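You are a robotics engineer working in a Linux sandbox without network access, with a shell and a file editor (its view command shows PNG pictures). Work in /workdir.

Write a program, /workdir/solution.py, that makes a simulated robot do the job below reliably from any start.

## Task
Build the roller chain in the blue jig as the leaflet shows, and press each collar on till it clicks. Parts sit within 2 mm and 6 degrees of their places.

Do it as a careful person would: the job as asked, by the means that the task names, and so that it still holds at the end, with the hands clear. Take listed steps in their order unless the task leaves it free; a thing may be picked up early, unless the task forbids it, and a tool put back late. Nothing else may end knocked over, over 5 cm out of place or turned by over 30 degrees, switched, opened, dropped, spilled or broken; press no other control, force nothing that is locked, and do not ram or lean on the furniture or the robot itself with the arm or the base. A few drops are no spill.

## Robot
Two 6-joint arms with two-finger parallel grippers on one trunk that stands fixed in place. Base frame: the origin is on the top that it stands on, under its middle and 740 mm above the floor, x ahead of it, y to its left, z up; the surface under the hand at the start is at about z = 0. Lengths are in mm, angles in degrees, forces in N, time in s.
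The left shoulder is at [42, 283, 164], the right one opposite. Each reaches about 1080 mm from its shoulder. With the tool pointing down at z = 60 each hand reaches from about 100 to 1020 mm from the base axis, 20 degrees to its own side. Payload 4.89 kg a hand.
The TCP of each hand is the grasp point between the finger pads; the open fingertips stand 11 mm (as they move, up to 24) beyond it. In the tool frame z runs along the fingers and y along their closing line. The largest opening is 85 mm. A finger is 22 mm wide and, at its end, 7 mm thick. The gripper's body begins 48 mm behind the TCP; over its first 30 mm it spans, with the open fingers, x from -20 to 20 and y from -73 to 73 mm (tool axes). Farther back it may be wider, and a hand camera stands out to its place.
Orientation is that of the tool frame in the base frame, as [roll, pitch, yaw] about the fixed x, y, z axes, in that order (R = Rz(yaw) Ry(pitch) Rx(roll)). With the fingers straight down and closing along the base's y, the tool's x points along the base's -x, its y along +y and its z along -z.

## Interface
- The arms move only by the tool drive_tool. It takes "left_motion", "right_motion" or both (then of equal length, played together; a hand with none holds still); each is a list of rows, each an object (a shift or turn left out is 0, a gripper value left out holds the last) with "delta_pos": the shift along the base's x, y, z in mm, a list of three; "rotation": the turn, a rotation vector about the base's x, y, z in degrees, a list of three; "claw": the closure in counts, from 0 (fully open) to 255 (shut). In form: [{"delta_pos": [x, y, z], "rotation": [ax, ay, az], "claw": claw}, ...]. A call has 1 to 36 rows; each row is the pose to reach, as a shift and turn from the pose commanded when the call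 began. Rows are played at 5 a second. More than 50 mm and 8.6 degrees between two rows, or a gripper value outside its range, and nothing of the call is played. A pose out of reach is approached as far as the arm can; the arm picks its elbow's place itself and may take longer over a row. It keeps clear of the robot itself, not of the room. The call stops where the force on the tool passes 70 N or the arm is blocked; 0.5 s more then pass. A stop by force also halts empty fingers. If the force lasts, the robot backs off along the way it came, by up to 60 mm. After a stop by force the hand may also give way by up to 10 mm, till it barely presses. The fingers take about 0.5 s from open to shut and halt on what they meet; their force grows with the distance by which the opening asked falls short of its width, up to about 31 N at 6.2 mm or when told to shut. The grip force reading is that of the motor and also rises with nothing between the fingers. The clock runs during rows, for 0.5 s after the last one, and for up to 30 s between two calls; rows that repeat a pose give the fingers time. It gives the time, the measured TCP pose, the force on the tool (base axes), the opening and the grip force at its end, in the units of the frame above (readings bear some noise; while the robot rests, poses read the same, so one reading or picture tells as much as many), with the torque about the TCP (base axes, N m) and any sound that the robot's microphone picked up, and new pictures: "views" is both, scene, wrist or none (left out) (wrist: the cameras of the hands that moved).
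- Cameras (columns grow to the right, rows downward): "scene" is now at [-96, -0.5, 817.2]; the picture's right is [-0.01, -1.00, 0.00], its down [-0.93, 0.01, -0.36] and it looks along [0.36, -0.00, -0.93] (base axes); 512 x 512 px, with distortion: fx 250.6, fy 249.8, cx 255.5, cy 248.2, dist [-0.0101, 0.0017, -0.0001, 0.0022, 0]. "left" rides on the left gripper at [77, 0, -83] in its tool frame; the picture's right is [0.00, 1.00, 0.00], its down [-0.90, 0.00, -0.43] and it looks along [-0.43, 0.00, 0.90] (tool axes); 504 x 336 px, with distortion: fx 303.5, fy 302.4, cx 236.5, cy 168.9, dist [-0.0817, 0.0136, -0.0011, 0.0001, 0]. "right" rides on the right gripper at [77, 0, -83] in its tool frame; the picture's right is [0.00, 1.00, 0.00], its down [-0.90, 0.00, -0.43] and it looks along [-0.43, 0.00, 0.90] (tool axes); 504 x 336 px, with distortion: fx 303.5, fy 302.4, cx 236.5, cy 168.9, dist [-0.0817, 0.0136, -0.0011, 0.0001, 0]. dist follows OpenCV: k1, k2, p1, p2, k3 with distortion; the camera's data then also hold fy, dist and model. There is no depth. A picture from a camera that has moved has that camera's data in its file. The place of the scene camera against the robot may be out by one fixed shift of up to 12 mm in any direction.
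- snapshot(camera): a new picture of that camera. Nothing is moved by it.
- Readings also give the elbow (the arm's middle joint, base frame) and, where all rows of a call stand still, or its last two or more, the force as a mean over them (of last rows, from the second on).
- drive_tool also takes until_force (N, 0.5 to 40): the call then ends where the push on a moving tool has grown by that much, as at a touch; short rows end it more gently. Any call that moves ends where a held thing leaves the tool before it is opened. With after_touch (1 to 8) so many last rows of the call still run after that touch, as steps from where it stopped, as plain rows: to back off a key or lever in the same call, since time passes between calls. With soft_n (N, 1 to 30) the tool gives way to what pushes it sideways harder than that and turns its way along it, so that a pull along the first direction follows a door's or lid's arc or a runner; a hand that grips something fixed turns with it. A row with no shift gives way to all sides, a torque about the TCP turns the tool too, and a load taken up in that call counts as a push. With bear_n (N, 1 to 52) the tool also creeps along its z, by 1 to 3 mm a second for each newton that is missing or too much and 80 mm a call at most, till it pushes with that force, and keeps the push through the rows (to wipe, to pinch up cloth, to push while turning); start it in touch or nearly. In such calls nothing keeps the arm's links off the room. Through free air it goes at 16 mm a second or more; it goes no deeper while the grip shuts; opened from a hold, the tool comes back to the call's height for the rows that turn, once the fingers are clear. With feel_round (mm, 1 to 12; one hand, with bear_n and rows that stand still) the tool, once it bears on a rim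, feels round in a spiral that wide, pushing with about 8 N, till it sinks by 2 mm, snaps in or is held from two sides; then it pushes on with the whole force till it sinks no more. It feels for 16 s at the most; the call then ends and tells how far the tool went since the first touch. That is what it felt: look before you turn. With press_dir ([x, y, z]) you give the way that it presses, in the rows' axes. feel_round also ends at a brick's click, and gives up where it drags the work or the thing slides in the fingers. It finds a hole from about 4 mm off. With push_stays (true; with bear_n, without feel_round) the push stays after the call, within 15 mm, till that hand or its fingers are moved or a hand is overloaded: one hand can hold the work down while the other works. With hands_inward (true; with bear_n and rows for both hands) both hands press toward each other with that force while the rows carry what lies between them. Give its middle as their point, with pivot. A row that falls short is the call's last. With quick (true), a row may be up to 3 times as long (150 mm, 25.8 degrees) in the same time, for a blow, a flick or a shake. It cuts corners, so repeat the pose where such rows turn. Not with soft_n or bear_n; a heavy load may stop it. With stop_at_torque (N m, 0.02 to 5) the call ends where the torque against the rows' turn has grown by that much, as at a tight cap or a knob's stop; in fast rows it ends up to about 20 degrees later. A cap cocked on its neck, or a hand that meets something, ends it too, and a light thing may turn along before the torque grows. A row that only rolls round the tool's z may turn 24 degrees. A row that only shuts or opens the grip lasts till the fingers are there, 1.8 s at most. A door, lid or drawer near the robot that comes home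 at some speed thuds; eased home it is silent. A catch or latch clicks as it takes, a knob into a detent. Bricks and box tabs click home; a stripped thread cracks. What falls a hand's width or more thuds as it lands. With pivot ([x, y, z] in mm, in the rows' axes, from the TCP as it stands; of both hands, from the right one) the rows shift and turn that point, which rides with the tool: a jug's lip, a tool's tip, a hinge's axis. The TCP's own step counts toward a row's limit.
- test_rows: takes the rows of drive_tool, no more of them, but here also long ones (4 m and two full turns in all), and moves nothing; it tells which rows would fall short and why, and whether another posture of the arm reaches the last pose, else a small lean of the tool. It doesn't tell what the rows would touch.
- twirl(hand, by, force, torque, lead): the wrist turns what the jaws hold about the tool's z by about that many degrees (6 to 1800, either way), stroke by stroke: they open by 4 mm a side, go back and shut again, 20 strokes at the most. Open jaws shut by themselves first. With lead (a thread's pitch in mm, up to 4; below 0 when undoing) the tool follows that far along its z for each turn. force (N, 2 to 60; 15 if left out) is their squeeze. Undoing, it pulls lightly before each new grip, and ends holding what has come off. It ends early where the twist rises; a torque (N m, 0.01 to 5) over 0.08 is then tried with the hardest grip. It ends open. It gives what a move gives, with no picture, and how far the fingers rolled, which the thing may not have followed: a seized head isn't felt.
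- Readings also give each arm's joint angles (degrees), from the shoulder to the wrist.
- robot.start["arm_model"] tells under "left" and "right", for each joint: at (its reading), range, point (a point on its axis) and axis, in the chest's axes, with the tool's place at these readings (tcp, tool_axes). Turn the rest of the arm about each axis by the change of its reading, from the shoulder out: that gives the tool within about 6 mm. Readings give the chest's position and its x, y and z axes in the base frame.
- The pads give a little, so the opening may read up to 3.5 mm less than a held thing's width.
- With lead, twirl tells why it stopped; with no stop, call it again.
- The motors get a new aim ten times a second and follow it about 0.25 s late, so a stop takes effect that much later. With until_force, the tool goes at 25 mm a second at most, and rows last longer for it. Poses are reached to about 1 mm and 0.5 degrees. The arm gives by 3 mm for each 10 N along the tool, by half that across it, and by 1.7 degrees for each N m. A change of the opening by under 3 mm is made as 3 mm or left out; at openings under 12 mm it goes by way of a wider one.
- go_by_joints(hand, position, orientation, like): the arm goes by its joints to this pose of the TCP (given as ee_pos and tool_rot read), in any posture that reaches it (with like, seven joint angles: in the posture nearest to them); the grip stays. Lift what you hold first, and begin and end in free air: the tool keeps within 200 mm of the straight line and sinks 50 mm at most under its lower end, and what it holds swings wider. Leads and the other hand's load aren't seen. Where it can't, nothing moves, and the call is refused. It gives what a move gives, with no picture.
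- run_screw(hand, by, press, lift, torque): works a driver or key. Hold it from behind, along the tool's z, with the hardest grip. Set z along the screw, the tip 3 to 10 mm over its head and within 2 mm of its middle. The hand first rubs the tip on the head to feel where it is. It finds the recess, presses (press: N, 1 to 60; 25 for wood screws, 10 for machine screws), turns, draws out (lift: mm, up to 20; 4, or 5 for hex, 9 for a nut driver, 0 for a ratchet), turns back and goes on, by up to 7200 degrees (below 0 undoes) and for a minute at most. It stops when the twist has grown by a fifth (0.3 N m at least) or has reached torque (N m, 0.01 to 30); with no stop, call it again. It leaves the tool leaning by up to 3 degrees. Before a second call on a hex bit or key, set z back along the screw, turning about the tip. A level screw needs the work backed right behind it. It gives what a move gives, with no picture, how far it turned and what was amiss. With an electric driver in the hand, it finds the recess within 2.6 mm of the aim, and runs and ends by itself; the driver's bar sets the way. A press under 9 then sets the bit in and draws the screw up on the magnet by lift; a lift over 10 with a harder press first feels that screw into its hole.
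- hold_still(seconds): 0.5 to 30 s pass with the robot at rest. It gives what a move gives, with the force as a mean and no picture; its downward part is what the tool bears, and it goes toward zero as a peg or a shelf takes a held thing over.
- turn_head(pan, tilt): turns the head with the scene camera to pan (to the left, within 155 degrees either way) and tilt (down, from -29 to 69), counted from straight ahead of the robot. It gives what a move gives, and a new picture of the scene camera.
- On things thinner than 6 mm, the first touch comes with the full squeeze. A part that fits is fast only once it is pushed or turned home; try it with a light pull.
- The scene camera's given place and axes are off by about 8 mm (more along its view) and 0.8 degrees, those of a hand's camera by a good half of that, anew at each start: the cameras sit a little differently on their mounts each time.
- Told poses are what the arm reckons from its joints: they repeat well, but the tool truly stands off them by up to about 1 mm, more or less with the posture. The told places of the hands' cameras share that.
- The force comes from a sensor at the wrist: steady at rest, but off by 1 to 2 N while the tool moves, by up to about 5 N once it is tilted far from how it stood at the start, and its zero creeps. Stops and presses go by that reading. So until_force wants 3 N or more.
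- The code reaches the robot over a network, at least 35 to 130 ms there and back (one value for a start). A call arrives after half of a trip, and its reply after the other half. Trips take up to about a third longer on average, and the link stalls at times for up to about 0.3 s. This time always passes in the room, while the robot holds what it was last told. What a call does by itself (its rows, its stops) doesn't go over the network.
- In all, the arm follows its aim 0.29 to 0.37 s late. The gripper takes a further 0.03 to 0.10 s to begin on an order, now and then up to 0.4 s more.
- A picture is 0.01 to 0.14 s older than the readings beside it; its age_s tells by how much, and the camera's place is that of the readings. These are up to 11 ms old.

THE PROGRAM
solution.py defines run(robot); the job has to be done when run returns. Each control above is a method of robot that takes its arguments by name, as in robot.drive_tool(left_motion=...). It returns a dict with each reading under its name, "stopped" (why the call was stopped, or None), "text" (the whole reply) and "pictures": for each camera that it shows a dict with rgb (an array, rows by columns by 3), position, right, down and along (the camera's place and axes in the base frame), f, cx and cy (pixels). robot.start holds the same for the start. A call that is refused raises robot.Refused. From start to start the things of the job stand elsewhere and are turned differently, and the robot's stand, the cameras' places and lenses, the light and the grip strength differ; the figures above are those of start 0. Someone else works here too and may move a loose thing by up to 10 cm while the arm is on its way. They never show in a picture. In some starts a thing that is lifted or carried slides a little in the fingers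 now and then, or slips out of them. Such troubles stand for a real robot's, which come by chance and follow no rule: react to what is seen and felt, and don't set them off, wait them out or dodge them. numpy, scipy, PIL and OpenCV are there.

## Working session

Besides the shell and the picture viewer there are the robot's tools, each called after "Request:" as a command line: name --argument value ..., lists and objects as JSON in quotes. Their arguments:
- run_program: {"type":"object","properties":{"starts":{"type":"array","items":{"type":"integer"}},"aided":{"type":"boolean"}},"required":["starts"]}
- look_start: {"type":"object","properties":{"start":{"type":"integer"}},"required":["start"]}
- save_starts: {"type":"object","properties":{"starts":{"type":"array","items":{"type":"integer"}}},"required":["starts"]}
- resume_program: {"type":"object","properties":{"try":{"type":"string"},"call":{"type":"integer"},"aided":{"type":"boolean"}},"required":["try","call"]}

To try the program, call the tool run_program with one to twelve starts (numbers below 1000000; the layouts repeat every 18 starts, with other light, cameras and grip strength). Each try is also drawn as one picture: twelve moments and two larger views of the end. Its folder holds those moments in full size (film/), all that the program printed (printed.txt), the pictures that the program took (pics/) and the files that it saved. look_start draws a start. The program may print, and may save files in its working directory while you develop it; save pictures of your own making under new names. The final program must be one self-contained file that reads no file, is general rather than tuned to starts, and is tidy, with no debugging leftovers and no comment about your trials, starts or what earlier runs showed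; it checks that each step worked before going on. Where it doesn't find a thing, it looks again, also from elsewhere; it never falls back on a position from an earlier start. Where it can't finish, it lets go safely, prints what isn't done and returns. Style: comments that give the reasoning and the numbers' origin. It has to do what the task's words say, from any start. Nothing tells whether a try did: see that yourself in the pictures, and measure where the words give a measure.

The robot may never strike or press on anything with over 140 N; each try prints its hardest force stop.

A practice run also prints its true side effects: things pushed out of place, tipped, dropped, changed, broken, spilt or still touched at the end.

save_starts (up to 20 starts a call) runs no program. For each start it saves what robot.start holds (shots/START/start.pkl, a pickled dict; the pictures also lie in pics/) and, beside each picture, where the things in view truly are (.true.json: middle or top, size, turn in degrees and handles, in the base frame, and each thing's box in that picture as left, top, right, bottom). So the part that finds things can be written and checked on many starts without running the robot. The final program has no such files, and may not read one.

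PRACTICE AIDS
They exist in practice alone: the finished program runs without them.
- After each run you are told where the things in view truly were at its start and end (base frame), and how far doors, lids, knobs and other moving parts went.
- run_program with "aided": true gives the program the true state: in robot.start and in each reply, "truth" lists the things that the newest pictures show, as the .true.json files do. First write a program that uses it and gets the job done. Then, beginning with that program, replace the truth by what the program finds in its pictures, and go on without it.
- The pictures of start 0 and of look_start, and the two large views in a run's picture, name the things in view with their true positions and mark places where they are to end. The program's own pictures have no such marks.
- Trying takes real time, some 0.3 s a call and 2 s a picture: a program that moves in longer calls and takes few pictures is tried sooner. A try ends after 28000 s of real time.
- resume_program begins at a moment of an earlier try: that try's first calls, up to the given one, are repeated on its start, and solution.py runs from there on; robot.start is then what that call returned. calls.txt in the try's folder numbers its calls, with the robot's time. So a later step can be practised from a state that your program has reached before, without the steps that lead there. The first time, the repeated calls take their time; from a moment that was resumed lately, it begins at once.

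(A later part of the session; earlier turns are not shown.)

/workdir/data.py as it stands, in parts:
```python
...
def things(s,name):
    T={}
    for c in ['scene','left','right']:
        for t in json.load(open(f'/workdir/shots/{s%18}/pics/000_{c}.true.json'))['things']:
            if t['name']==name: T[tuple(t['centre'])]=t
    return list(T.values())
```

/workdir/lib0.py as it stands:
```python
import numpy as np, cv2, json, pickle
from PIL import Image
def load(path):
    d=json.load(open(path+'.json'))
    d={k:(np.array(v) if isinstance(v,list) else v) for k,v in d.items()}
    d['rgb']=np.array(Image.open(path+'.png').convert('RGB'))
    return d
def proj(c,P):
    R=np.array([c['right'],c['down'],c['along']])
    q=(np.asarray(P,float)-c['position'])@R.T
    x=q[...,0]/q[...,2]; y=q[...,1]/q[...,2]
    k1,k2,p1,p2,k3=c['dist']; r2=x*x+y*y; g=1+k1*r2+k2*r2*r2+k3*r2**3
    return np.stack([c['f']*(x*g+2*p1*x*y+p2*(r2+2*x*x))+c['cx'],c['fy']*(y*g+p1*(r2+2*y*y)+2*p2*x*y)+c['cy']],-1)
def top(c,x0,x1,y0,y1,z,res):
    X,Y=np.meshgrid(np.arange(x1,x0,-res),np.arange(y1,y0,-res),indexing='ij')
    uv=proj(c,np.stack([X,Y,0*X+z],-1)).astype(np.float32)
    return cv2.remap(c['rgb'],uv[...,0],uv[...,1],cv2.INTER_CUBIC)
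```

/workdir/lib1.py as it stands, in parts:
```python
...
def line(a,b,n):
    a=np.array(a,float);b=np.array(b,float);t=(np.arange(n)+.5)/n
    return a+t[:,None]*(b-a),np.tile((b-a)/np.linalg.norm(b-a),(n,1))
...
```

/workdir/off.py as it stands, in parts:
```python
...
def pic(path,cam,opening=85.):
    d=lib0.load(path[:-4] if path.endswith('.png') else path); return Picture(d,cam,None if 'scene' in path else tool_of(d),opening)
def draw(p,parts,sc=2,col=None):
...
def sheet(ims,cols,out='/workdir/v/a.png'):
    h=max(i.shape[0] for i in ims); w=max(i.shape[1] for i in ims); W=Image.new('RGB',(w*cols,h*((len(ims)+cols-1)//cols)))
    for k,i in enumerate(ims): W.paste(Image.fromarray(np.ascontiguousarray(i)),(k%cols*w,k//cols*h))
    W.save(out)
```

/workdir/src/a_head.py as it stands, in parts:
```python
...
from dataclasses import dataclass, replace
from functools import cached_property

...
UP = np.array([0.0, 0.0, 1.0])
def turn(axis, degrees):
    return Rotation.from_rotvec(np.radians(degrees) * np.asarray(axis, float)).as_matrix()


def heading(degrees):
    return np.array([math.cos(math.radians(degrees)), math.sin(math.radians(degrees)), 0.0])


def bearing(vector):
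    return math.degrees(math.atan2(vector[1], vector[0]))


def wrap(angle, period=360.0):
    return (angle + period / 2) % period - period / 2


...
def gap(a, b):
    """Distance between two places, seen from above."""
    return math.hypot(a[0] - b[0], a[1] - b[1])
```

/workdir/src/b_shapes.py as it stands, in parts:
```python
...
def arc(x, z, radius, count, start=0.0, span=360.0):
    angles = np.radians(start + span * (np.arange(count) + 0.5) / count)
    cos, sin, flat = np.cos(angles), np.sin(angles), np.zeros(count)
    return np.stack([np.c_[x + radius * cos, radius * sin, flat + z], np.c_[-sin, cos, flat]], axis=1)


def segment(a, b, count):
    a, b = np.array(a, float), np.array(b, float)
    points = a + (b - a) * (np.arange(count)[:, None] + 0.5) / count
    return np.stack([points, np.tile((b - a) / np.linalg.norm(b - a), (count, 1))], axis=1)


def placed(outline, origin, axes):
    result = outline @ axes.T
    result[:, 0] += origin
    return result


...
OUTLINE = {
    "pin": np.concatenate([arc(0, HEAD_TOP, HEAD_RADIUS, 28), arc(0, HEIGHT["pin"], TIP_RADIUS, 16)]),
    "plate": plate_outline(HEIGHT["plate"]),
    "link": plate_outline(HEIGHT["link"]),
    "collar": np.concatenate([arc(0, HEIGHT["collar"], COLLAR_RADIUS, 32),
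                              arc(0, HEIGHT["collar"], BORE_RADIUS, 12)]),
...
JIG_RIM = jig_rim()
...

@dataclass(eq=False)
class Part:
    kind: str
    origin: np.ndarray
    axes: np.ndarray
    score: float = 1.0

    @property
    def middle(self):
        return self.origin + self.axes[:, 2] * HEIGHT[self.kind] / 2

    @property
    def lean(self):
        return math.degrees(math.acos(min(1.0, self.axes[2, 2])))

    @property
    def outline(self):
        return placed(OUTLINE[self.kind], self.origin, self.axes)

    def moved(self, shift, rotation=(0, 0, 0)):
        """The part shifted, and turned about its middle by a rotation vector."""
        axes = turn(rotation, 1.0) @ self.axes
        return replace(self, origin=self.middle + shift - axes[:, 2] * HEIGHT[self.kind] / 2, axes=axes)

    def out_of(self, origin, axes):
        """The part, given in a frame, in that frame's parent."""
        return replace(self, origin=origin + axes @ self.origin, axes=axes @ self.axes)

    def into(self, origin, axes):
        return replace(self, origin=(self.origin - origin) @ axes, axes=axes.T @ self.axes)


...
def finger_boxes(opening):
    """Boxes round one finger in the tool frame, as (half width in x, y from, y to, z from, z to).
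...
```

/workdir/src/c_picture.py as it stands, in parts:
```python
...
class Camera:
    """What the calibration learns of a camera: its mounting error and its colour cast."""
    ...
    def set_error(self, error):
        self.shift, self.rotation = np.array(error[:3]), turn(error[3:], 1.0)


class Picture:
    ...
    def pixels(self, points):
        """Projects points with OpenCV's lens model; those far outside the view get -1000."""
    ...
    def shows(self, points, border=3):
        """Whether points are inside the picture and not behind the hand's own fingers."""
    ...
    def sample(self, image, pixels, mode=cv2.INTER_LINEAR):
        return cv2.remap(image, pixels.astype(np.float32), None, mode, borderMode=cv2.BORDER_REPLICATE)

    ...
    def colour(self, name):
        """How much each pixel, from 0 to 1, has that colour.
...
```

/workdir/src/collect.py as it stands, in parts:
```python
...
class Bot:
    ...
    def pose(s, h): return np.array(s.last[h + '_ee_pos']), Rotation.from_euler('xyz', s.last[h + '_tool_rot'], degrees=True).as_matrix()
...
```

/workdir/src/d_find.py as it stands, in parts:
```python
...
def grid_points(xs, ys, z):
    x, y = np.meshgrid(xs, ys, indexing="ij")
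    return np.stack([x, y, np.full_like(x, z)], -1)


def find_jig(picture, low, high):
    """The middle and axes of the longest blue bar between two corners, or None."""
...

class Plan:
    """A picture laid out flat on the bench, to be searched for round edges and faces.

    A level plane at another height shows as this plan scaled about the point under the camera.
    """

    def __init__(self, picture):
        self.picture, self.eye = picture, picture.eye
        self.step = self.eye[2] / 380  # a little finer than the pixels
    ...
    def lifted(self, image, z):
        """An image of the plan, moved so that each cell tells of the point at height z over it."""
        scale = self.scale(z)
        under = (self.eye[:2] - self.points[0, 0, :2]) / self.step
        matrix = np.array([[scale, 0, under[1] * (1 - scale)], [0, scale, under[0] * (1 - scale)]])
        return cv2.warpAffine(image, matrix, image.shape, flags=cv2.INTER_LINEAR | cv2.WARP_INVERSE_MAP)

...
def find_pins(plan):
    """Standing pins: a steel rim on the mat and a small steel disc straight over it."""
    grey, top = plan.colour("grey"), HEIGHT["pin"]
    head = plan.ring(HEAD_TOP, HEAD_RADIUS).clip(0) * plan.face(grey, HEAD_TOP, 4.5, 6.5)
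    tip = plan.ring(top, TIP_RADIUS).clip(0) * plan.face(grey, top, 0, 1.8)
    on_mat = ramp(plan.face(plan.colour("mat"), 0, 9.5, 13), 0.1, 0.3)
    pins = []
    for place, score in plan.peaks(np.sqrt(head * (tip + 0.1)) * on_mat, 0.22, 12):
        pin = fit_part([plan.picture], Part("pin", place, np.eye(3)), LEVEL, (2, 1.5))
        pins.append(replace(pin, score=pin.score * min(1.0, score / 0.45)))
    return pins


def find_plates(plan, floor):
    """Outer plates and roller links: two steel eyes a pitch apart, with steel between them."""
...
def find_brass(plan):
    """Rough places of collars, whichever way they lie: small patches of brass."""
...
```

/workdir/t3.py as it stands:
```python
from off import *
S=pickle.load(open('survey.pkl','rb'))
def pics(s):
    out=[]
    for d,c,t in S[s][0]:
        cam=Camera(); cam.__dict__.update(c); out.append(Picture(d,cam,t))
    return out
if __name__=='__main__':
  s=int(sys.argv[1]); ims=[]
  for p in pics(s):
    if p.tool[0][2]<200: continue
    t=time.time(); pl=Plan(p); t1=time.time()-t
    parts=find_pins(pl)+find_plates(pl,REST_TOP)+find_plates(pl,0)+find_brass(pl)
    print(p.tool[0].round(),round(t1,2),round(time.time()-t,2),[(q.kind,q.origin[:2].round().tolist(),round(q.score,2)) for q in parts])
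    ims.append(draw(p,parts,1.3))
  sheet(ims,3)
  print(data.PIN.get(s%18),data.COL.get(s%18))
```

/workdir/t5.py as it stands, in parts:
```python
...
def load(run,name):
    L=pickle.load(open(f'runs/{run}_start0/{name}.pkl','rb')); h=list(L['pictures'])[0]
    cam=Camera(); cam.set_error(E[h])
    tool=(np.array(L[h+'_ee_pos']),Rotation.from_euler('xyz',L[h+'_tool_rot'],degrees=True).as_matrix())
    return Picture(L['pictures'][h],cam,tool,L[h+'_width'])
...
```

View /workdir/v/a.png

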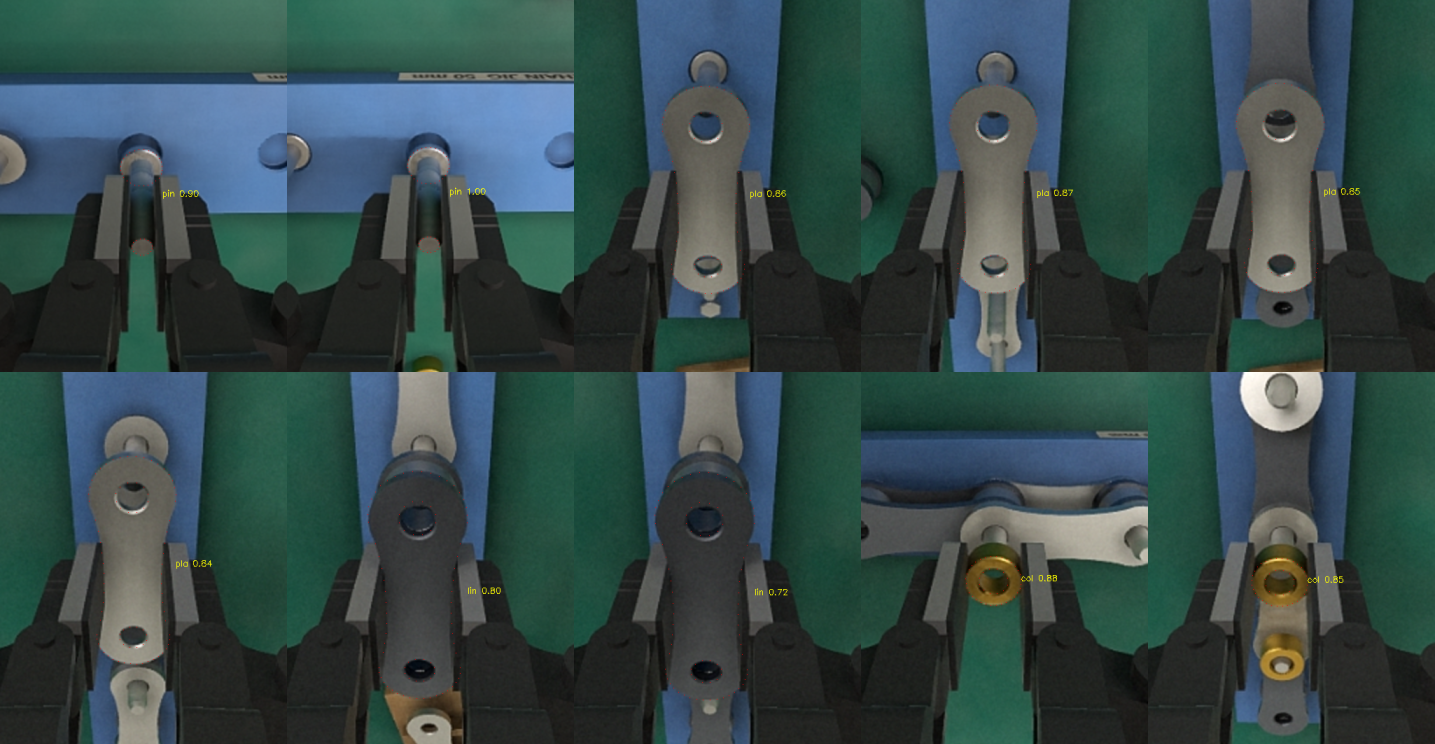

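```bash
cd /workdir; cat > src/e_arm.py <<'E'
# ---------------------------------------------------------------------------------------------
# The arms. A pose is [x, y, z, yaw, pitch] of the TCP. At yaw 0 the fingers close along y, with
# the camera on the robot's side; a positive pitch turns the camera up about the closing line.
# ---------------------------------------------------------------------------------------------

SIDE = {"right": 1, "left": -1}
OTHER = {"right": "left", "left": "right"}

# From robot.start["arm_model"].
BASE_X, BASE_Y, SHOULDER_Z = 60.0, 420.0, 164.0
UPPER_ARM, FOREARM, OFFSET, NECK, HAND = 425.0, 392.2, 134.0, 100.0, 242.0


def make_pose(place, yaw, pitch=0.0):
    return np.array([*place, yaw, pitch], float)


def at_height(pose, z):
    return make_pose((pose[0], pose[1], z), *pose[3:])


def tool_axes(pose):
    ahead, pitch = heading(pose[3]), math.radians(pose[4])
    return np.array([math.sin(pitch) * UP - math.cos(pitch) * ahead, heading(pose[3] + 90),
                     -math.cos(pitch) * UP - math.sin(pitch) * ahead]).T


def pose_of(place, axes):
    return make_pose(place, bearing(axes[:, 1]) - 90, math.degrees(math.atan2(axes[2, 0], -axes[2, 2])))


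def arm_base(hand):
    return np.array([BASE_X, -BASE_Y * SIDE[hand], 0.0])


def arm_heading(hand, wrist):
    """Where the arm's plane points: it passes the wrist by OFFSET on the outer side."""
    reach = wrist - arm_base(hand)
    return bearing(reach) - SIDE[hand] * math.degrees(math.asin(OFFSET / max(OFFSET, gap(reach, (0, 0)))))


def unwound(hand, pose):
    """The pose with its yaw counted so that turning to it never takes the wrist through its stop."""
    ahead = arm_heading(hand, pose[:3] - HAND * tool_axes(pose)[:, 2])
    return make_pose(pose[:3], ahead + wrap(pose[3] - ahead), pose[4])


def parked(hand, swing):
    """High over the bench. Swung inward, the arm turns its wide shoulder away from the parts."""
    side = SIDE[hand]
    return make_pose(arm_base(hand) + turn(UP, side * swing) @ (380, side * OFFSET, 640), side * swing)


def row_of_balls(a, b, radius, count):
    return np.c_[np.linspace(a, b, count), np.full(count, radius)]


# Balls as x, y, z and radius, sized from the pictures and a little on the large side.
HEAD_MOUNT = np.concatenate([row_of_balls((0, 0, 20), (-10, 0, 110), 58, 3),
                             row_of_balls((-40, 0, 170), (-240, 0, 620), 40, 9), [(-96, 0, 830, 65)]])
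GRIPPER = np.array([(0, 45, -68, 28), (0, -45, -68, 28), (0, 0, -100, 42), (0, 25, -28, 22), (0, -25, -28, 22),
                    (0, 0, 5, 20), (45, 0, -112, 25), (80, 0, -97, 28)], float)


def arm_balls(hand, pose):
    """Balls that fill the arm, as (base to upper arm, elbow to wrist, hand); None if out of reach."""
    axes, base = tool_axes(pose), arm_base(hand)
    wrist = pose[:3] - HAND * axes[:, 2]
    direction = arm_heading(hand, wrist)
    ahead, left = heading(direction), heading(direction + 90)
    inward, shoulder = SIDE[hand] * left, base + SHOULDER_Z * UP
    neck = np.cross(axes[:, 2], left)
    # Keep off the wrist's singular posture and 7 degrees off its last joint's stops.
    if np.linalg.norm(neck) < 0.6 or abs(math.degrees(math.atan2(neck @ axes[:, 1], -neck @ axes[:, 0]))) > 168:
        return None
    knuckle = wrist - NECK * neck / np.linalg.norm(neck) - OFFSET * inward
    out, up = (knuckle - shoulder) @ ahead, knuckle[2] - SHOULDER_Z
    span = math.hypot(out, up)
    # The elbow folds to a span of 118 mm and stretches to 817 mm.
    if gap(wrist, base) < OFFSET + 30 or not 128 < span < 806:
        return None
    rise = math.atan2(up, out) + math.acos((UPPER_ARM ** 2 + span ** 2 - FOREARM ** 2) / (2 * UPPER_ARM * span))
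    if rise > math.radians(170):
        return None
    elbow = shoulder + UPPER_ARM * (math.cos(rise) * ahead + math.sin(rise) * UP)
    beside = OFFSET * inward
    upper = [[(*(base + 10 * UP), 76)], row_of_balls(base + 70 * UP, shoulder, 63, 3),
             row_of_balls(shoulder + beside / 2, shoulder + beside, 63, 2),
             row_of_balls(shoulder + beside, elbow + beside, 54, 9)]
    lower = [row_of_balls(elbow + beside, elbow, 61, 3), row_of_balls(elbow, knuckle, 44, 10),
             row_of_balls(knuckle, knuckle + beside, 45, 4)]
    grip = [row_of_balls(knuckle + beside, wrist, 45, 3), row_of_balls(wrist, pose[:3] - 140 * axes[:, 2], 43, 3),
            np.c_[pose[:3] + GRIPPER[:, :3] @ axes.T, GRIPPER[:, 3]]]
    return tuple(np.concatenate(balls) for balls in (upper, lower, grip))


def ball_gap(a, b):
    return float((np.linalg.norm(a[:, None, :3] - b[:, :3], axis=2) - a[:, 3:] - b[:, 3]).min())


@cache
def finger_points(opening):
    """Points on the faces of both fingers, at most 6 mm apart, in the tool frame."""
    points = []
    for half, y0, y1, z0, z1 in finger_boxes(opening)[:3]:
        lines = [np.linspace(a, b, int((b - a) / 6) + 2) for a, b in ((-half, half), (y0, y1), (z0, z1))]
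        box = np.stack(np.meshgrid(*lines, indexing="ij"), -1)
        face = np.ones(box.shape[:3], bool)
        face[1:-1, 1:-1, 1:-1] = False
        points += [box[face], box[face] * (1, -1, 1)]
    return np.concatenate(points)


E
sed -i 's/from functools import cached_property/from functools import cache, cached_property/' src/a_head.py
cat > t6.py <<'E'
from off import *
for f in sorted(glob.glob('runs/005_start0/*_over.pkl'))[::2]+sorted(glob.glob('runs/005_start0/*_look.pkl')):
    L=pickle.load(open(f,'rb')); h=list(L['pictures'])[0]
    p=pose_of(np.array(L[h+'_ee_pos']),Rotation.from_euler('xyz',L[h+'_tool_rot'],degrees=True).as_matrix())
    B=arm_balls(h,p); print(h,p.round(),B[1][2,:3].round(),L[h+'_elbow'])
t=time.time()
for k in range(1000): arm_balls(h,p)
print(time.time()-t, len(finger_points(30)),[len(b) for b in B])
E
python3 t6.py
```

```text
left [ 265. -115.   86.   -0.    0.] [142. 302. 564.] [135.8, 297.1, 564.1]
left [265. -14.  86.   0.  -0.] [103. 372. 584.] [97.1, 366.9, 583.9]
left [ 265. -140.   86.  -90.    0.] [149. 284. 557.] [143.1, 280.0, 557.1]
left [265.  60.  86. -90.   0.] [ 60. 420. 589.] [55.1, 415.1, 589.1]
left [265.  10.  86. -90.   0.] [ 90. 389. 587.] [85.0, 383.8, 586.9]
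left [265.  10.  87. -90.   0.] [ 90. 389. 587.] [85.0, 384.0, 586.8]
left [402. -65.  72.  -0.   0.] [186. 308. 554.] [182.1, 301.9, 554.2]
left [440. 259.  71. -90.   0.] [ 71. 419. 589.] [70.9, 412.1, 589.2]
left [236. 141.  70. -90.   0.] [-11. 467. 580.] [-14.9, 462.1, 580.1]
left [176. 164.  71.   0.  -0.] [-66. 516. 558.] [-70.1, 510.1, 558.1]
left [ 162. -184.   72.  -51.   -0.] [129. 251. 548.] [123.0, 248.1, 547.9]
left [182.  -2.  71. -48.   0.] [ 81. 388. 587.] [76.0, 384.0, 587.1]
left [  83. -198.  110.  -59.    0.] [102. 257. 554.] [96.1, 255.9, 553.9]
left [ 402. -266.   86.  -77.   -0.] [233. 186. 474.] [228.0, 182.2, 473.9]
left [ 359. -277.   86.  -77.    0.] [217. 181. 479.] [211.0, 176.9, 479.1]
left [ 316. -288.   86.  -77.    0.] [201. 177. 483.] [194.9, 174.1, 483.0]
left [ 273. -297.   86.  -77.    0.] [185. 173. 486.] [179.1, 169.0, 486.1]
0.1520404815673828 724 [15, 17, 14]
```

```bash
cd /workdir; cat > src/f_bench.py <<'E'
# ---------------------------------------------------------------------------------------------
# The bench: what stands on it, and how much room that leaves
# ---------------------------------------------------------------------------------------------

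class Leaflet:
    """An A3 sheet that stands like a tent, given by the middle of its front edge and its yaw."""
    HALF, LENGTH, DEPTH, LEAN = 210.0, 297.0, 200.0, 63.0
    SLOPE = turn((0, 1, 0), -LEAN)[:, 0]

    def __init__(self, values):
        self.first = self.values = np.array(values, float)

    @classmethod
    def outline(cls, values, inset=0.0):
        """Its front edge and the lower part of its sides, which have the mat behind them."""
        a, b = (cls.SLOPE * inset + (0, side * (cls.HALF - inset), 0) for side in (1, -1))
        edges = [segment(a, b, 20), segment(a, a + 170 * cls.SLOPE, 10), segment(b, b + 170 * cls.SLOPE, 10)]
        return placed(np.concatenate(edges), np.array([values[0], values[1], 0.0]), turn(UP, values[2]))

    @classmethod
    def find_all(cls, scene, nearest):
        """Tries all places beyond x = nearest for a frame that is white within and not without."""
        white = cv2.GaussianBlur(scene.colour("grey"), (0, 0), 1.5)
        places = grid_points(np.arange(nearest, 640, 10.0), np.arange(-560, 760, 12.0), 0.0).reshape(-1, 3)
        yaws = np.arange(-24, 25, 4.0)
        scores = np.array([sum(sign * scene.sample(white, scene.pixels(
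            places[:, None] + cls.outline((0, 0, yaw), 14 * sign)[:, 0])).mean(1) for sign in (1, -1)) for yaw in yaws])
        leaflets = []
        while scores.max() > 0.4:
            yaw, k = np.unravel_index(scores.argmax(), scores.shape)
            leaflets.append(cls(fit([scene], cls.outline, (*places[k, :2], yaws[yaw]), (10, 10, 3), (4, 3, 2), [100 * white])))
            scores[:, abs(places[:, 1] - places[k, 1]) < 1.8 * cls.HALF] = 0
        return leaflets

    def refine(self, pictures):
        """The scene camera may be 20 mm out; the calibrated hand cameras know better."""
        images = [cv2.GaussianBlur(100 * picture.colour("grey"), (0, 0), 0.8) for picture in pictures]
        self.values = fit(pictures, self.outline, self.first, (10, 10, 2), (22, 14, 8, 4, 3), images)

    def distance(self, points):
        local = (points - (*self.values[:2], 0)) @ turn(UP, self.values[2])
        deep, across, z = local[..., 0], local[..., 1], local[..., 2]
        front = z * self.SLOPE[0] - deep * self.SLOPE[2]
        outside = np.maximum(np.maximum(front, z - self.LENGTH * self.SLOPE[2]), deep - self.DEPTH)
        return np.hypot(np.maximum(outside, 0), np.maximum(abs(across) - self.HALF, 0))


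E
cat > t7.py <<'E'
from t3 import *
ims=[]
for s in S:
    F=sorted(glob.glob(f'runs/006_start{s}/pics/*scene.png'))
    sc=pic(F[1],Camera()); jig=find_jig(sc,(50,-600),(600,400))
    t=time.time(); L=Leaflet.find_all(sc,jig[0][0]+90); t1=time.time()-t
    T=data.things(s,'leaflet')
    P=[p for p in pics(s)[8:] ]
    for l in L: l.refine(P)
    print(s,[(l.first.round(),l.values.round()) for l in L],[(np.round(np.array(t['centre'][:2])-96*heading(wrap(t['turn'],90))[:2]),wrap(t['turn'],90)) for t in T if 'turn' in t] or T,round(t1,1),round(time.time()-t,1))
    ims.append(draw(sc,[l.outline(l.first) for l in L],1)[40:300,:400])
sheet(ims,3)
E
python3 t7.py
```

```text
19 [(array([462., -71.,   1.]), array([457., -62.,   2.])), (array([550., 483.,  -1.]), array([570., 497.,   0.]))] [{'name': 'leaflet', 'centre': [553.0, -61.0, 133.0], 'size': [420.0, 193.0, 265.0], 'yaw': -88.0, 'tilt': 0, 'foot_top_z': [0.0, 265.0], 'box': [293, -17, 511, 137]}, {'name': 'leaflet', 'centre': [629.0, 520.0, 133.0], 'size': [420.0, 193.0, 265.0], 'yaw': -90.0, 'tilt': 0, 'foot_top_z': [0.0, 265.0]}] 0.2 0.3
20 [(array([437., -34.,  -0.]), array([444., -39.,   0.])), (array([532., 510.,   0.]), array([530., 505.,  -0.]))] [{'name': 'leaflet', 'centre': [539.0, -40.0, 133.0], 'size': [420.0, 193.0, 265.0], 'yaw': -90.0, 'tilt': 0, 'foot_top_z': [0.0, 265.0], 'box': [298, 172, 511, 354]}] 0.2 0.3
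21 [(array([ 487., -206.,    9.]), array([ 470., -209.,    9.])), (array([557., 441.,  -0.]), array([570., 448.,  -0.]))] [{'name': 'leaflet', 'centre': [564.0, -195.0, 133.0], 'size': [420.0, 193.0, 265.0], 'yaw': -81.0, 'tilt': 0, 'foot_top_z': [0.0, 265.0], 'box': [245, 85, 510, 355]}] 0.1 0.2
23 [(array([ 457., -203.,    2.]), array([ 455., -199.,    2.])), (array([548., 404.,  -0.]), array([533., 403.,  -1.]))] [{'name': 'leaflet', 'centre': [550.0, -198.0, 133.0], 'size': [420.0, 193.0, 265.0], 'yaw': -88.0, 'tilt': 0, 'foot_top_z': [0.0, 265.0], 'box': [245, 136, 511, 355]}] 0.1 0.3
24 [(array([ 483., -132.,   14.]), array([ 483., -127.,   14.])), (array([530., 474.,   1.]), array([529., 487.,  -0.]))] [{'name': 'leaflet', 'centre': [576.0, -107.0, 133.0], 'size': [420.0, 193.0, 265.0], 'yaw': -76.0, 'tilt': 0, 'foot_top_z': [0.0, 265.0], 'box': [225, 40, 508, 344]}] 0.1 0.2
25 [(array([474.,  42.,   1.]), array([471.,  38.,   0.])), (array([540., 534.,   1.]), array([532., 539.,   0.]))] [{'name': 'leaflet', 'centre': [568.0, 37.0, 133.0], 'size': [420.0, 193.0, 265.0], 'yaw': -90.0, 'tilt': 0, 'foot_top_z': [0.0, 265.0], 'box': [59, 98, 510, 350]}, {'name': 'leaflet', 'centre': [629.0, 520.0, 133.0], 'size': [420.0, 193.0, 265.0], 'yaw': -90.0, 'tilt': 0, 'foot_top_z': [0.0, 265.0], 'box': [484, 147, 511, 194]}] 0.1 0.2
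26 [(array([485., -77.,   5.]), array([490., -60.,   4.])), (array([525., 497.,   1.]), array([529., 495.,   0.]))] [{'name': 'leaflet', 'centre': [585.0, -53.0, 133.0], 'size': [420.0, 193.0, 265.0], 'yaw': -86.0, 'tilt': 0, 'foot_top_z': [0.0, 265.0], 'box': [220, 76, 509, 355]}] 0.1 0.2
27 [(array([ 468., -100.,   10.]), array([ 474., -101.,   11.])), (array([541., 529.,  -0.]), array([528., 538.,  -0.]))] [{'name': 'leaflet', 'centre': [570.0, -87.0, 133.0], 'size': [420.0, 193.0, 265.0], 'yaw': -79.0, 'tilt': 0, 'foot_top_z': [0.0, 265.0], 'box': [246, 167, 511, 355]}] 0.1 0.2
29 [(array([ 455., -303.,    4.]), array([ 462., -295.,    4.])), (array([530., 314.,   1.]), array([531., 309.,  -0.]))] [{'name': 'leaflet', 'centre': [556.0, -291.0, 133.0], 'size': [420.0, 193.0, 265.0], 'yaw': -86.0, 'tilt': 0, 'foot_top_z': [0.0, 265.0], 'box': [315, 200, 510, 354]}] 0.1 0.2
31 [(array([ 420., -120.,    1.]), array([ 418., -123.,    2.])), (array([494., 484.,  -0.]), array([485., 493.,  -0.]))] [{'name': 'leaflet', 'centre': [512.0, -124.0, 133.0], 'size': [420.0, 193.0, 265.0], 'yaw': -88.0, 'tilt': 0, 'foot_top_z': [0.0, 265.0], 'box': [-35, 47, 477, 295]}, {'name': 'leaflet', 'centre': [579.0, 520.0, 133.0], 'size': [420.0, 193.0, 265.0], 'yaw': -90.0, 'tilt': 0, 'foot_top_z': [0.0, 265.0], 'box': [468, 102, 510, 213]}] 0.2 0.3
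32 [(array([464.,  19.,   9.]), array([477.,   5.,   9.])), (array([524., 541.,   1.]), array([529., 538.,   0.]))] [{'name': 'leaflet', 'centre': [571.0, 18.0, 133.0], 'size': [420.0, 193.0, 265.0], 'yaw': -81.0, 'tilt': 0, 'foot_top_z': [0.0, 265.0], 'box': [299, 80, 510, 354]}] 0.1 0.2
35 [(array([465., -81.,  -4.]), array([456., -55.,  -4.])), (array([553., 513.,  -0.]), array([570., 512.,  -0.]))] [{'name': 'leaflet', 'centre': [553.0, -63.0, 133.0], 'size': [420.0, 193.0, 265.0], 'yaw': -94.0, 'tilt': 0, 'foot_top_z': [0.0, 265.0], 'box': [150, 28, 509, 271]}, {'name': 'leaflet', 'centre': [629.0, 520.0, 133.0], 'size': [420.0, 193.0, 265.0], 'yaw': -90.0, 'tilt': 0, 'foot_top_z': [0.0, 265.0]}] 0.1 0.2
```

View /workdir/v/a.png

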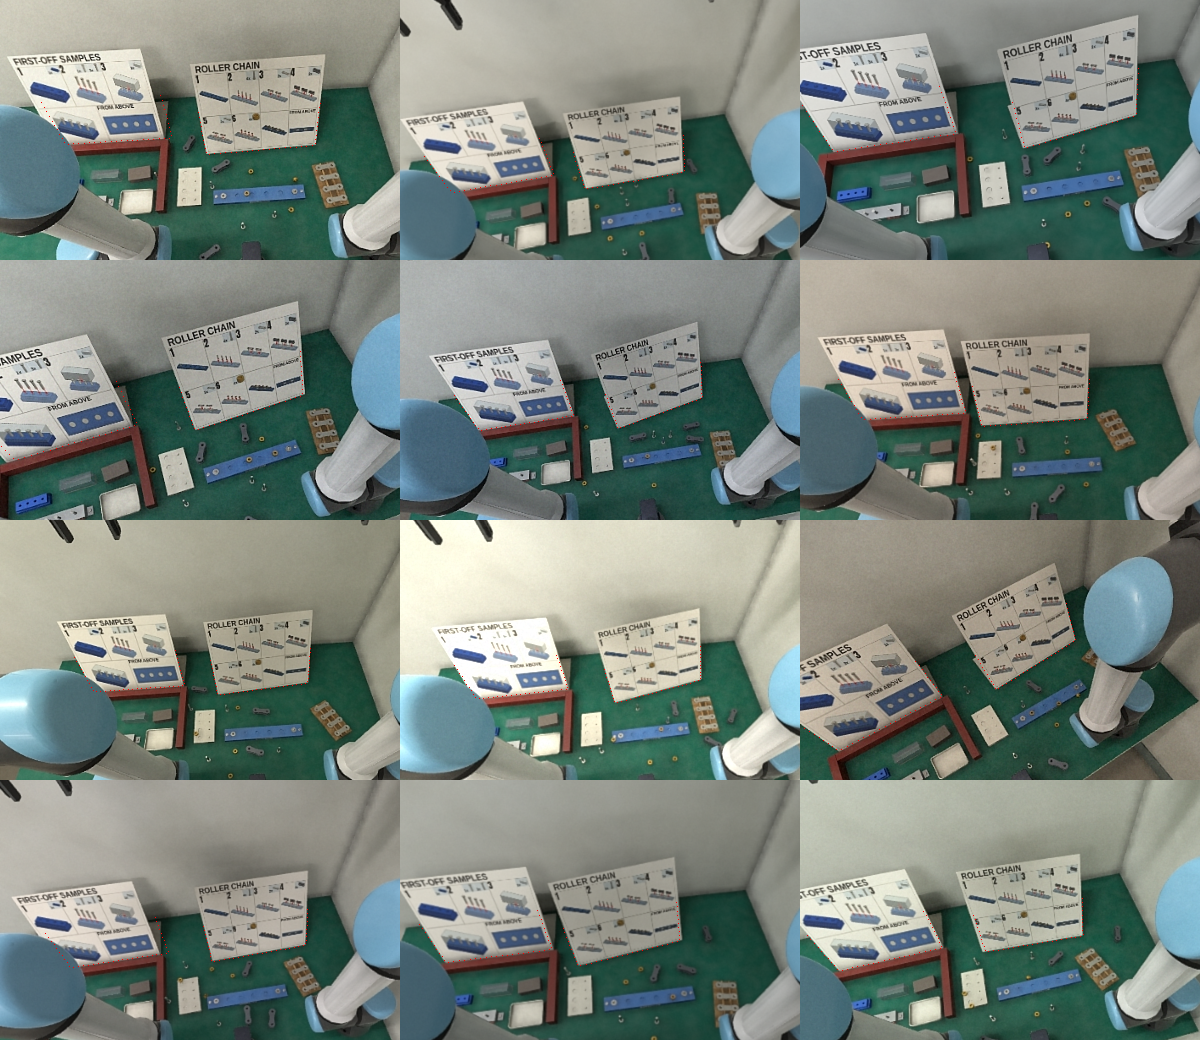

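```bash
cd /workdir; python3 - <<'E'
s=open('src/f_bench.py').read()
s=s.replace('''cv2.GaussianBlur(100 * picture.colour("grey"), (0, 0), 0.8)''','''cv2.GaussianBlur(100 * picture.colour("mat"), (0, 0), 0.8)''')
s+='''def disc(radius):
    return cv2.getStructuringElement(cv2.MORPH_ELLIPSE, (2 * radius + 1, 2 * radius + 1))


class Bench:
    CELL = 2.0
    SURE = 0.75  # parts score 0.8 or more, their look-alikes 0.7 at the most

    def __init__(self, scene, jig):
        self.jig, self.loose, self.built, self.overviews = jig, [], [], []
        self.leaflets = Leaflet.find_all(scene, jig[0][0] + 90)
        # The mat ends at a wall on the right and at the back.
        wide = grid_points(np.arange(0, 1000, 8.0), np.arange(-1100, 400, 8.0), 0.0)
        mat = (scene.sample(scene.colour("mat"), scene.pixels(wide)) > 0.5) & scene.shows(wide)
        mat = wide[ndimage.binary_opening(mat, np.ones((5, 5)))]
        self.right_wall, self.back_wall = mat[:, 1].min(), mat[:, 0].max()
        self.points = grid_points(np.arange(-60, 660, self.CELL), np.arange(self.right_wall, jig[0][1] + 520, self.CELL), 0.0)
        self.bare, self.red = np.zeros((2, *self.points.shape[:2]), bool)

    def on_grid(self, plan, image):
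        scale, corner = self.CELL / plan.step, (self.points[0, 0] - plan.points[0, 0]) / plan.step
        return cv2.warpAffine(image, np.array([[scale, 0, corner[1]], [0, scale, corner[0]]]), self.bare.shape[::-1],
                              flags=cv2.INTER_LINEAR | cv2.WARP_INVERSE_MAP) > 0.5

    def note(self, picture, close_to=None):
        """Takes in what a hand camera shows, and gives the cells that it saw.

        A cell is bare if mat shows behind its foot or behind the point 12 mm over it. From afar a
        cell may be hidden by anything, so only a close look can take the bareness away again.
        """
        plan = Plan(picture)
        mat, red = plan.colour("mat"), plan.colour("red")
        seen = self.on_grid(plan, np.minimum(plan.shown, plan.lifted(plan.shown, BOARD_TOP)))
        if close_to is None:
            self.overviews = self.overviews[-11:] + [picture]
            for leaflet in self.leaflets:
                leaflet.refine(self.overviews)
        else:
            self.bare &= ~(seen & (np.linalg.norm(self.points[..., :2] - close_to[:2], axis=2) < 50))
        self.bare |= self.on_grid(plan, np.maximum(mat, plan.lifted(mat, BOARD_TOP)))
        self.red |= self.on_grid(plan, np.minimum(red, plan.lifted(red, FENCE_TOP - 6)))
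        self.note_parts(plan)
        return seen

    def note_parts(self, plan):
        picture = plan.picture
        found = []
        for part in sorted(find_parts(plan), key=lambda part: -part.score):
            sight = np.linspace(picture.eye, part.middle, 60)
            printed = any(leaflet.distance(sight).min() < 4 for leaflet in self.leaflets)
            twice = any(in_line(picture, part, other) for other in found + self.built)
            if part.score >= self.SURE and not printed and not twice:
                found.append(part)
        for old in self.loose:
            spots = old.middle + (old.outline[:, 0] - old.middle) * 0.7
            gone = picture.shows(spots).all() and picture.at(picture.colour("mat"), spots).mean() > 0.85
            if not gone and not any(in_line(picture, new, old) for new in found):
                found.append(old)
        self.loose = found

    def count(self, kind):
        return sum(part.kind == kind for part in self.loose + self.built)

    def on_jig(self, part):
        middle = part.into(*self.jig).middle
        return abs(middle[0]) < JIG_HALF[0] and abs(middle[1]) < JIG_HALF[1]

    def room(self, hand, pose, others):
        """How many mm the arm keeps from walls, leaflets, the head's mount, itself and other balls."""
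        balls = arm_balls(hand, pose)
        if balls is None:
            return -math.inf
        upper, lower, grip = balls
        moving = np.concatenate([upper[4:], lower, grip])
        x, y, radius = moving[:, 0], moving[:, 1], moving[:, 3]
        # The robot refuses to come within about 15 mm of itself; the walls are known to 12 mm.
        itself = min(ball_gap(moving, others), ball_gap(grip, upper), ball_gap(grip[6:], lower[:12])) - 15
        walls = min((y - radius).min() - self.right_wall, self.back_wall - (x + radius).max()) - 12
        return min(itself, walls, *((leaflet.distance(moving[:, :3]) - radius).min() for leaflet in self.leaflets))


class Relief:
    """The heights of the low things round a place, in cells of 1 mm, for the fingers to keep off."""
    HALF = 180
    UNKNOWN_TOP = 30.0  # over the rest, the board and the samples, and under the fingers' linkage

    def __init__(self, bench, centre, target=None):
        self.corner = centre[:2] - self.HALF
        # Things narrower than 40 mm are parts, which are drawn below from what is known of them.
        covered = (~bench.bare).astype(np.uint8)
        wide = covered & cv2.dilate(cv2.morphologyEx(covered, cv2.MORPH_OPEN, disc(10)), disc(4))
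        fence = covered & cv2.dilate(bench.red.astype(np.uint8), disc(1))
        standing = target.floor if target and target.floor > 6 else self.UNKNOWN_TOP
        shift = (self.corner - bench.points[0, 0, :2]) / bench.CELL
        self.height = cv2.warpAffine(
            np.maximum(wide * standing, fence * FENCE_TOP), np.array([[0.5, 0, shift[1]], [0, 0.5, shift[0]]]),
            (2 * self.HALF, 2 * self.HALF), flags=cv2.INTER_NEAREST | cv2.WARP_INVERSE_MAP, borderMode=cv2.BORDER_REPLICATE)
        origin, axes = bench.jig
        self.height[self.footprint(origin + (JIG_RIM[:, 0] * (1.025, 1.15, 1)) @ axes.T)] = 0
        solids = [origin + solid[:, 0] @ axes.T for solid in JIG_SOLIDS]
        for points in solids + [part.body for part in bench.loose + bench.built if part is not target]:
            self.height = np.maximum(self.height, self.footprint(points) * round(points[:, 2].max(), 1))
        self.levels = np.unique(self.height)[1:]
        self.distance = np.array([cv2.distanceTransform((self.height < level).astype(np.uint8), cv2.DIST_L2, 5)
                                  for level in self.levels] + [np.full(self.height.shape, 999, np.float32)])

    def footprint(self, points):
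        hull = cv2.convexHull(np.round(points[:, 1::-1] - self.corner[::-1]).astype(np.int32))
        return cv2.fillConvexPoly(np.zeros(self.height.shape, np.uint8), hull, 1) > 0

    def room(self, pose, opening):
        """How many mm the gripper keeps, sideways, from everything that reaches up to it."""
        fingers, body = finger_points(opening), GRIPPER[GRIPPER[:, 2] < -50]
        points = pose[:3] + np.concatenate([fingers, body[:, :3]]) @ tool_axes(pose).T
        radius = np.r_[np.zeros(len(fingers)), body[:, 3]]
        lowest = points[:, 2] - radius
        if lowest[len(fingers):].min() < 12:
            return -math.inf
        rows, columns = np.clip(np.round(points[:, :2] - self.corner).astype(int), 0, 2 * self.HALF - 1).T
        return float((self.distance[np.searchsorted(self.levels, lowest), rows, columns] - radius).min())


'''
open('src/f_bench.py','w').write(s)

s=open('src/b_shapes.py').read()
s=s.replace('''

@dataclass(eq=False)''','''# The bar, then its washers, posts and bolts.
JIG_SOLIDS = [JIG_RIM] + [arc(side * x, z, radius, 12) for side in (1, -1) for x, z, radius in (
    (125, JIG_TOP + HEIGHT["plate"], WASHER_RADIUS), (125, POST_TOP, SHANK_RADIUS), (150, 18.0, 6.5))]


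@dataclass(eq=False)''')
s=s.replace('''    def moved(self, shift''','''    @property
    def top(self):
        return self.origin + self.axes[:, 2] * HEIGHT[self.kind]

    @property
    def body(self):
        """Points whose hull is the part."""
        points = OUTLINE[self.kind][:, 0]
        return self.origin + np.concatenate([points, points * (1, 1, 0)]) @ self.axes.T

    @property
    def floor(self):
        return float(self.body[:, 2].min())

    def moved(self, shift''')
open('src/b_shapes.py','w').write(s)

s=open('src/d_find.py').read()
s=s.replace("np.sqrt(head * (tip + 0.1)) * on_mat","np.sqrt(abs(head * (tip + 0.1))) * on_mat")
s=s.rstrip('\n')+'''


def find_parts(plan):
    return find_pins(plan) + find_plates(plan, REST_TOP) + find_plates(plan, 0.0) + find_brass(plan)


def in_line(picture, part, other):
    """Whether the picture shows the two at one spot, as one part taken for two heights would be."""
    if (part.kind == "collar") != (other.kind == "collar") or (part.kind == "pin") != (other.kind == "pin"):
        return False
    sight = part.top - picture.eye
    return np.linalg.norm(np.cross(other.top - picture.eye, sight)) < 11 * np.linalg.norm(sight)


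'''
open('src/d_find.py','w').write(s)
E
cat > src/g_motion.py <<'E'
# ---------------------------------------------------------------------------------------------
# Moving
# ---------------------------------------------------------------------------------------------

class Trouble(Exception):
    """A step went wrong in a way that looking again and trying again may mend."""


class Slipped(Trouble):
    pass


class GiveUp(Exception):
    pass


COMFORT = 25.0  # room that is as good as any more
IDLE_SWING = 65.0
CLEAR_Z = 68.0  # pins in the jig reach up to 54.5 mm


def claw_for(opening):
    """From the openings that the gripper reads at these counts."""
    return round(float(np.interp(opening, (0, 8.5, 18.2, 25.3, 35, 52, 85), (255, 229, 200, 180, 150, 100, 0))))


def between(a, b, step):
    """Poses from just after a to b, within a row's limits of 50 mm and 8.6 degrees."""
    count = math.ceil(max(np.linalg.norm(b[:3] - a[:3]) / step, np.linalg.norm(b[3:] - a[3:]) / 7.8, 0.5))
    return list(np.linspace(a, b, count + 1)[1:])


class Arms:
    """One arm works at a time, while the other is parked."""

    def __init__(self, robot):
        self.robot, self.reply, self.bench, self.hand = robot, robot.start, None, "right"
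        self.cameras = {hand: Camera() for hand in SIDE}
        self.aims = {hand: self.tool(hand) for hand in SIDE}
        self.holding, self.clicked = None, False
        self.idle = {hand: np.concatenate([*arm_balls(hand, parked(hand, IDLE_SWING)), HEAD_MOUNT]) for hand in SIDE}

    def tool(self, hand=None):
        """The measured place and axes of a hand."""
        hand = hand or self.hand
        return (np.array(self.reply[f"{hand}_ee_pos"], float),
                Rotation.from_euler("xyz", self.reply[f"{hand}_tool_rot"], degrees=True).as_matrix())

    @property
    def pose(self):
        return unwound(self.hand, pose_of(*self.aims[self.hand]))

    @property
    def width(self):
        return self.reply[f"{self.hand}_width"]

    @property
    def picture(self):
        return Picture(self.reply["pictures"][self.hand], self.cameras[self.hand], self.tool(), self.width)

    def room(self, hand, pose):
        return self.bench.room(hand, pose, self.idle[OTHER[hand]])

    def play(self, poses, opening=None, look=False, touch=None):
        """Drives through poses; with touch, until the push has grown by that. Tells if it did."""
        hand = self.hand
        # The arm follows a third of a second late: repeat the last pose, for a sharp picture.
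        poses = poses + [poses[-1]] * 2
        while poses:
            # Twenty rows turn by less than 180 degrees, so their rotation vectors don't wrap.
            count = 36 if touch else 20
            now, poses = poses[:count], poses[count:]
            place, axes = self.aims[hand]
            rows = [{"delta_pos": (pose[:3] - place).tolist(),
                     "rotation": Rotation.from_matrix(tool_axes(pose) @ axes.T).as_rotvec(degrees=True).tolist(),
                     **({} if opening is None else {"claw": claw_for(opening)})} for pose in now]
            options = {"until_force": touch} if touch else {}
            self.reply = self.robot.drive_tool(**{f"{hand}_motion": rows}, **options,
                                               views="wrist" if look and not poses else "none")
            self.clicked |= any(word in line for line in self.reply["text"].splitlines() if line.startswith("heard")
                                for word in ("snap", "click"))
            stopped, short = self.reply["stopped"], "out of reach" in self.reply["text"]
            # Rows count from the commanded pose, which is known exactly unless the call was cut short.
            # The arm comes to rest within 0.5 mm of it, so a greater miss is an error in that reckoning.
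            astray = not poses and np.linalg.norm(self.tool()[0] - now[-1][:3]) > 1.0
            pushed = np.linalg.norm(self.reply[f"{hand}_wrist_force"]) > 3
            self.aims[hand] = self.tool() if stopped or short or (astray and not pushed) else (now[-1][:3], tool_axes(now[-1]))
            if self.holding and self.width < self.holding - 3:
                self.holding = None
                raise Slipped("the part slipped out of the fingers")
            if stopped and touch and "as much as was asked" in stopped:
                return True
            if stopped or short:
                raise Trouble(stopped or "a pose was out of reach")
        return False

    def go(self, *stops, step=45.0, **options):
        """Straight lines through the stops, with a pause at each so that no corner is cut."""
        poses, last = [], self.pose
        for stop in stops:
            poses += between(last, stop, step) + [stop]
            last = stop
        return self.play(poses[:-1], **options)

    def route(self, goal, lowest):
        """Stops on a free way to goal that runs no lower than lowest: straight, else by a detour."""
        hand, start, goal = self.hand, self.pose, unwound(self.hand, goal)
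        up, over = (at_height(pose, max(pose[2], lowest)) for pose in (start, goal))
        middle = self.bench.jig[0]
        places = [middle + (x, y, z) for x in (-90, 0, 80) for y in range(-300, 301, 100)
                  for z in {min(up[2], over[2]), 250, 400}]
        detours = [[]]
        for place in sorted(places, key=lambda place: np.linalg.norm(place - up[:3]) + np.linalg.norm(place - over[:3])):
            # Turn either on the way or, where the camera would swing into something, at the detour.
            detours.append([unwound(hand, make_pose(place, *(up[3:] + over[3:]) / 2))])
            detours.append([unwound(hand, make_pose(place, *pose[3:])) for pose in (up, over)])
        for wish in (COMFORT, 12, 4):
            least = min(wish, self.room(hand, up) - 2, self.room(hand, over) - 2)
            for detour in detours:
                stops = [up, *detour, over]
                if all(self.room(hand, pose) >= least for a, b in zip(stops, stops[1:]) for pose in between(a, b, 25)):
                    stops = [start, *stops, goal]
                    return [b for a, b in zip(stops, stops[1:]) if not np.allclose(a, b)] or [goal]
        raise Trouble("there is no free way")

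    def travel(self, goal, lowest=CLEAR_Z + 25, **options):
        self.go(*self.route(goal, lowest), step=35.0 if self.holding else 45.0, **options)

    def swing(self, hand, to):
        """Turns a parked arm about its base."""
        self.hand = hand
        swings = np.linspace(SIDE[hand] * self.pose[3], to, 13)
        self.play([parked(hand, swing) for swing in swings[1:]])

    def wake(self):
        """Parks both hands, which start over the leaflets: straight up first."""
        for self.hand in SIDE:
            self.go(at_height(self.pose, max(self.pose[2], 420)), unwound(self.hand, parked(self.hand, 0)), opening=85)

    def use(self, hand):
        """Both arms can't be swung inward at once, so they change over by way of straight ahead."""
        if hand != self.hand:
            self.travel(parked(self.hand, 0))
            self.swing(hand, 0)
            self.swing(OTHER[hand], IDLE_SWING)
            self.hand = hand

    def grip(self, width):
        """Shuts the fingers on something that should be so wide; the pads give by up to 3.5 mm."""
        self.play([self.pose] * 2, opening=0)
        if not -3.5 < self.width - width < 2.5:
            raise Trouble(f"the fingers closed to {self.width:.0f} mm, not {width:.0f}")
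        self.holding = self.width

    def release(self, opening):
        self.holding = None
        self.play([self.pose] * 2, opening=opening)


E
cat > t8.py <<'E'
from t3 import *
for s in S:
    F=sorted(glob.glob(f'runs/006_start{s}/pics/*scene.png'))
    sc=pic(F[1],Camera()); jig=find_jig(sc,(50,-600),(600,400))
    B=Bench(sc,jig); print(s,B.right_wall-S[s][1][0][1],B.back_wall)
E
python3 t8.py
```

```text
19 -516.0900018520458 752.0
20 -475.93787193731475 728.0
21 -495.892540853535 760.0
23 -520.2047349040358 752.0
24 -506.0084874832186 744.0
25 -492.2879283612152 752.0
26 -523.3053135606514 744.0
27 -492.2393310551557 736.0
29 -508.00967985336797 736.0
31 -483.79401532264245 688.0
32 -500.1790064389487 736.0
35 -539.9071451770873 760.0
```

```bash
cd /workdir; python3 - <<'E'
s=open('src/d_find.py').read()
s=s.replace('''class Plan:''','''def align(scene, jig):
    """Corrects the scene camera's told place, which puts things up to 25 mm out, by the known jig."""
    def rim(values):
        scene.camera.set_error(values)
        return placed(JIG_RIM, *jig)

    spread = (7, 7, 9, 0.6, 0.6, 0.6)
    patch = cv2.GaussianBlur(100 * scene.colour("blue"), (0, 0), 0.7)
    fit([scene], rim, np.zeros(6), spread, (12, 8, 5, 3, 2), [patch])


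class Plan:''')
open('src/d_find.py','w').write(s)
E
cat > t8.py <<'E'
from t3 import *
for s in S:
    F=sorted(glob.glob(f'runs/006_start{s}/pics/*scene.png'))
    sc=pic(F[1],Camera()); jig=S[s][1]; align(sc,jig)
    B=Bench(sc,jig); f=[l.values.round() for l in B.leaflets]
    for p in pics(s)[8:]: B.note(p)
    print(s,round(B.right_wall-S[s][1][0][1]),B.back_wall,f,[l.values.round() for l in B.leaflets],[B.count(k) for k in HEIGHT])
E
python3 t8.py
```

```text
19 -500 736.0 [array([456., -64.,   1.]), array([541., 497.,  -0.])] [array([457., -62.,   2.]), array([533., 498.,  -1.])] [3, 4, 2, 4]
20 -492 728.0 [array([437., -42.,  -0.]), array([536., 507.,   0.])] [array([444., -39.,   0.]), array([532., 506.,  -0.])] [3, 4, 3, 4]
21 -504 728.0 [array([ 465., -208.,    9.]), array([530., 408.,   0.])] [array([ 470., -209.,    9.]), array([529., 406.,  -0.])] [4, 4, 3, 4]
23 -496 736.0 [array([ 452., -202.,    2.]), array([535., 405.,  -0.])] [array([ 455., -198.,    2.]), array([532., 402.,  -1.])] [4, 4, 3, 4]
24 -506 736.0 [array([ 481., -122.,   15.]), array([522., 462.,   1.])] [array([ 483., -126.,   14.]), array([531., 458.,  -0.])] [3, 4, 3, 4]
25 -500 728.0 [array([467.,  35.,   0.]), array([536., 513.,   0.])] [array([472.,  38.,   0.]), array([532., 509.,   0.])] [4, 4, 3, 4]
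26 -507 744.0 [array([493., -57.,   4.]), array([544., 524.,  -0.])] [array([490., -60.,   4.]), array([534., 512.,  -0.])] [4, 4, 3, 3]
27 -492 728.0 [array([ 470., -108.,   11.]), array([535., 504.,   0.])] [array([ 474., -101.,   11.]), array([531., 500.,  -1.])] [4, 4, 2, 4]
29 -508 744.0 [array([ 462., -304.,    4.]), array([543., 323.,   0.])] [array([ 462., -295.,    4.]), array([535., 314.,  -1.])] [4, 1, 3, 4]
31 -492 680.0 [array([ 412., -127.,    1.]), array([485., 469.,  -0.])] [array([ 418., -124.,    2.]), array([485., 491.,  -0.])] [3, 4, 3, 4]
32 -500 736.0 [array([473.,   5.,   9.]), array([530., 512.,   1.])] [array([477.,   5.,   9.]), array([534., 509.,   0.])] [3, 4, 3, 4]
35 -508 736.0 [array([456., -58.,  -4.]), array([539., 513.,  -0.])] [array([457., -55.,  -4.]), array([535., 508.,  -2.])] [4, 4, 2, 4]
```

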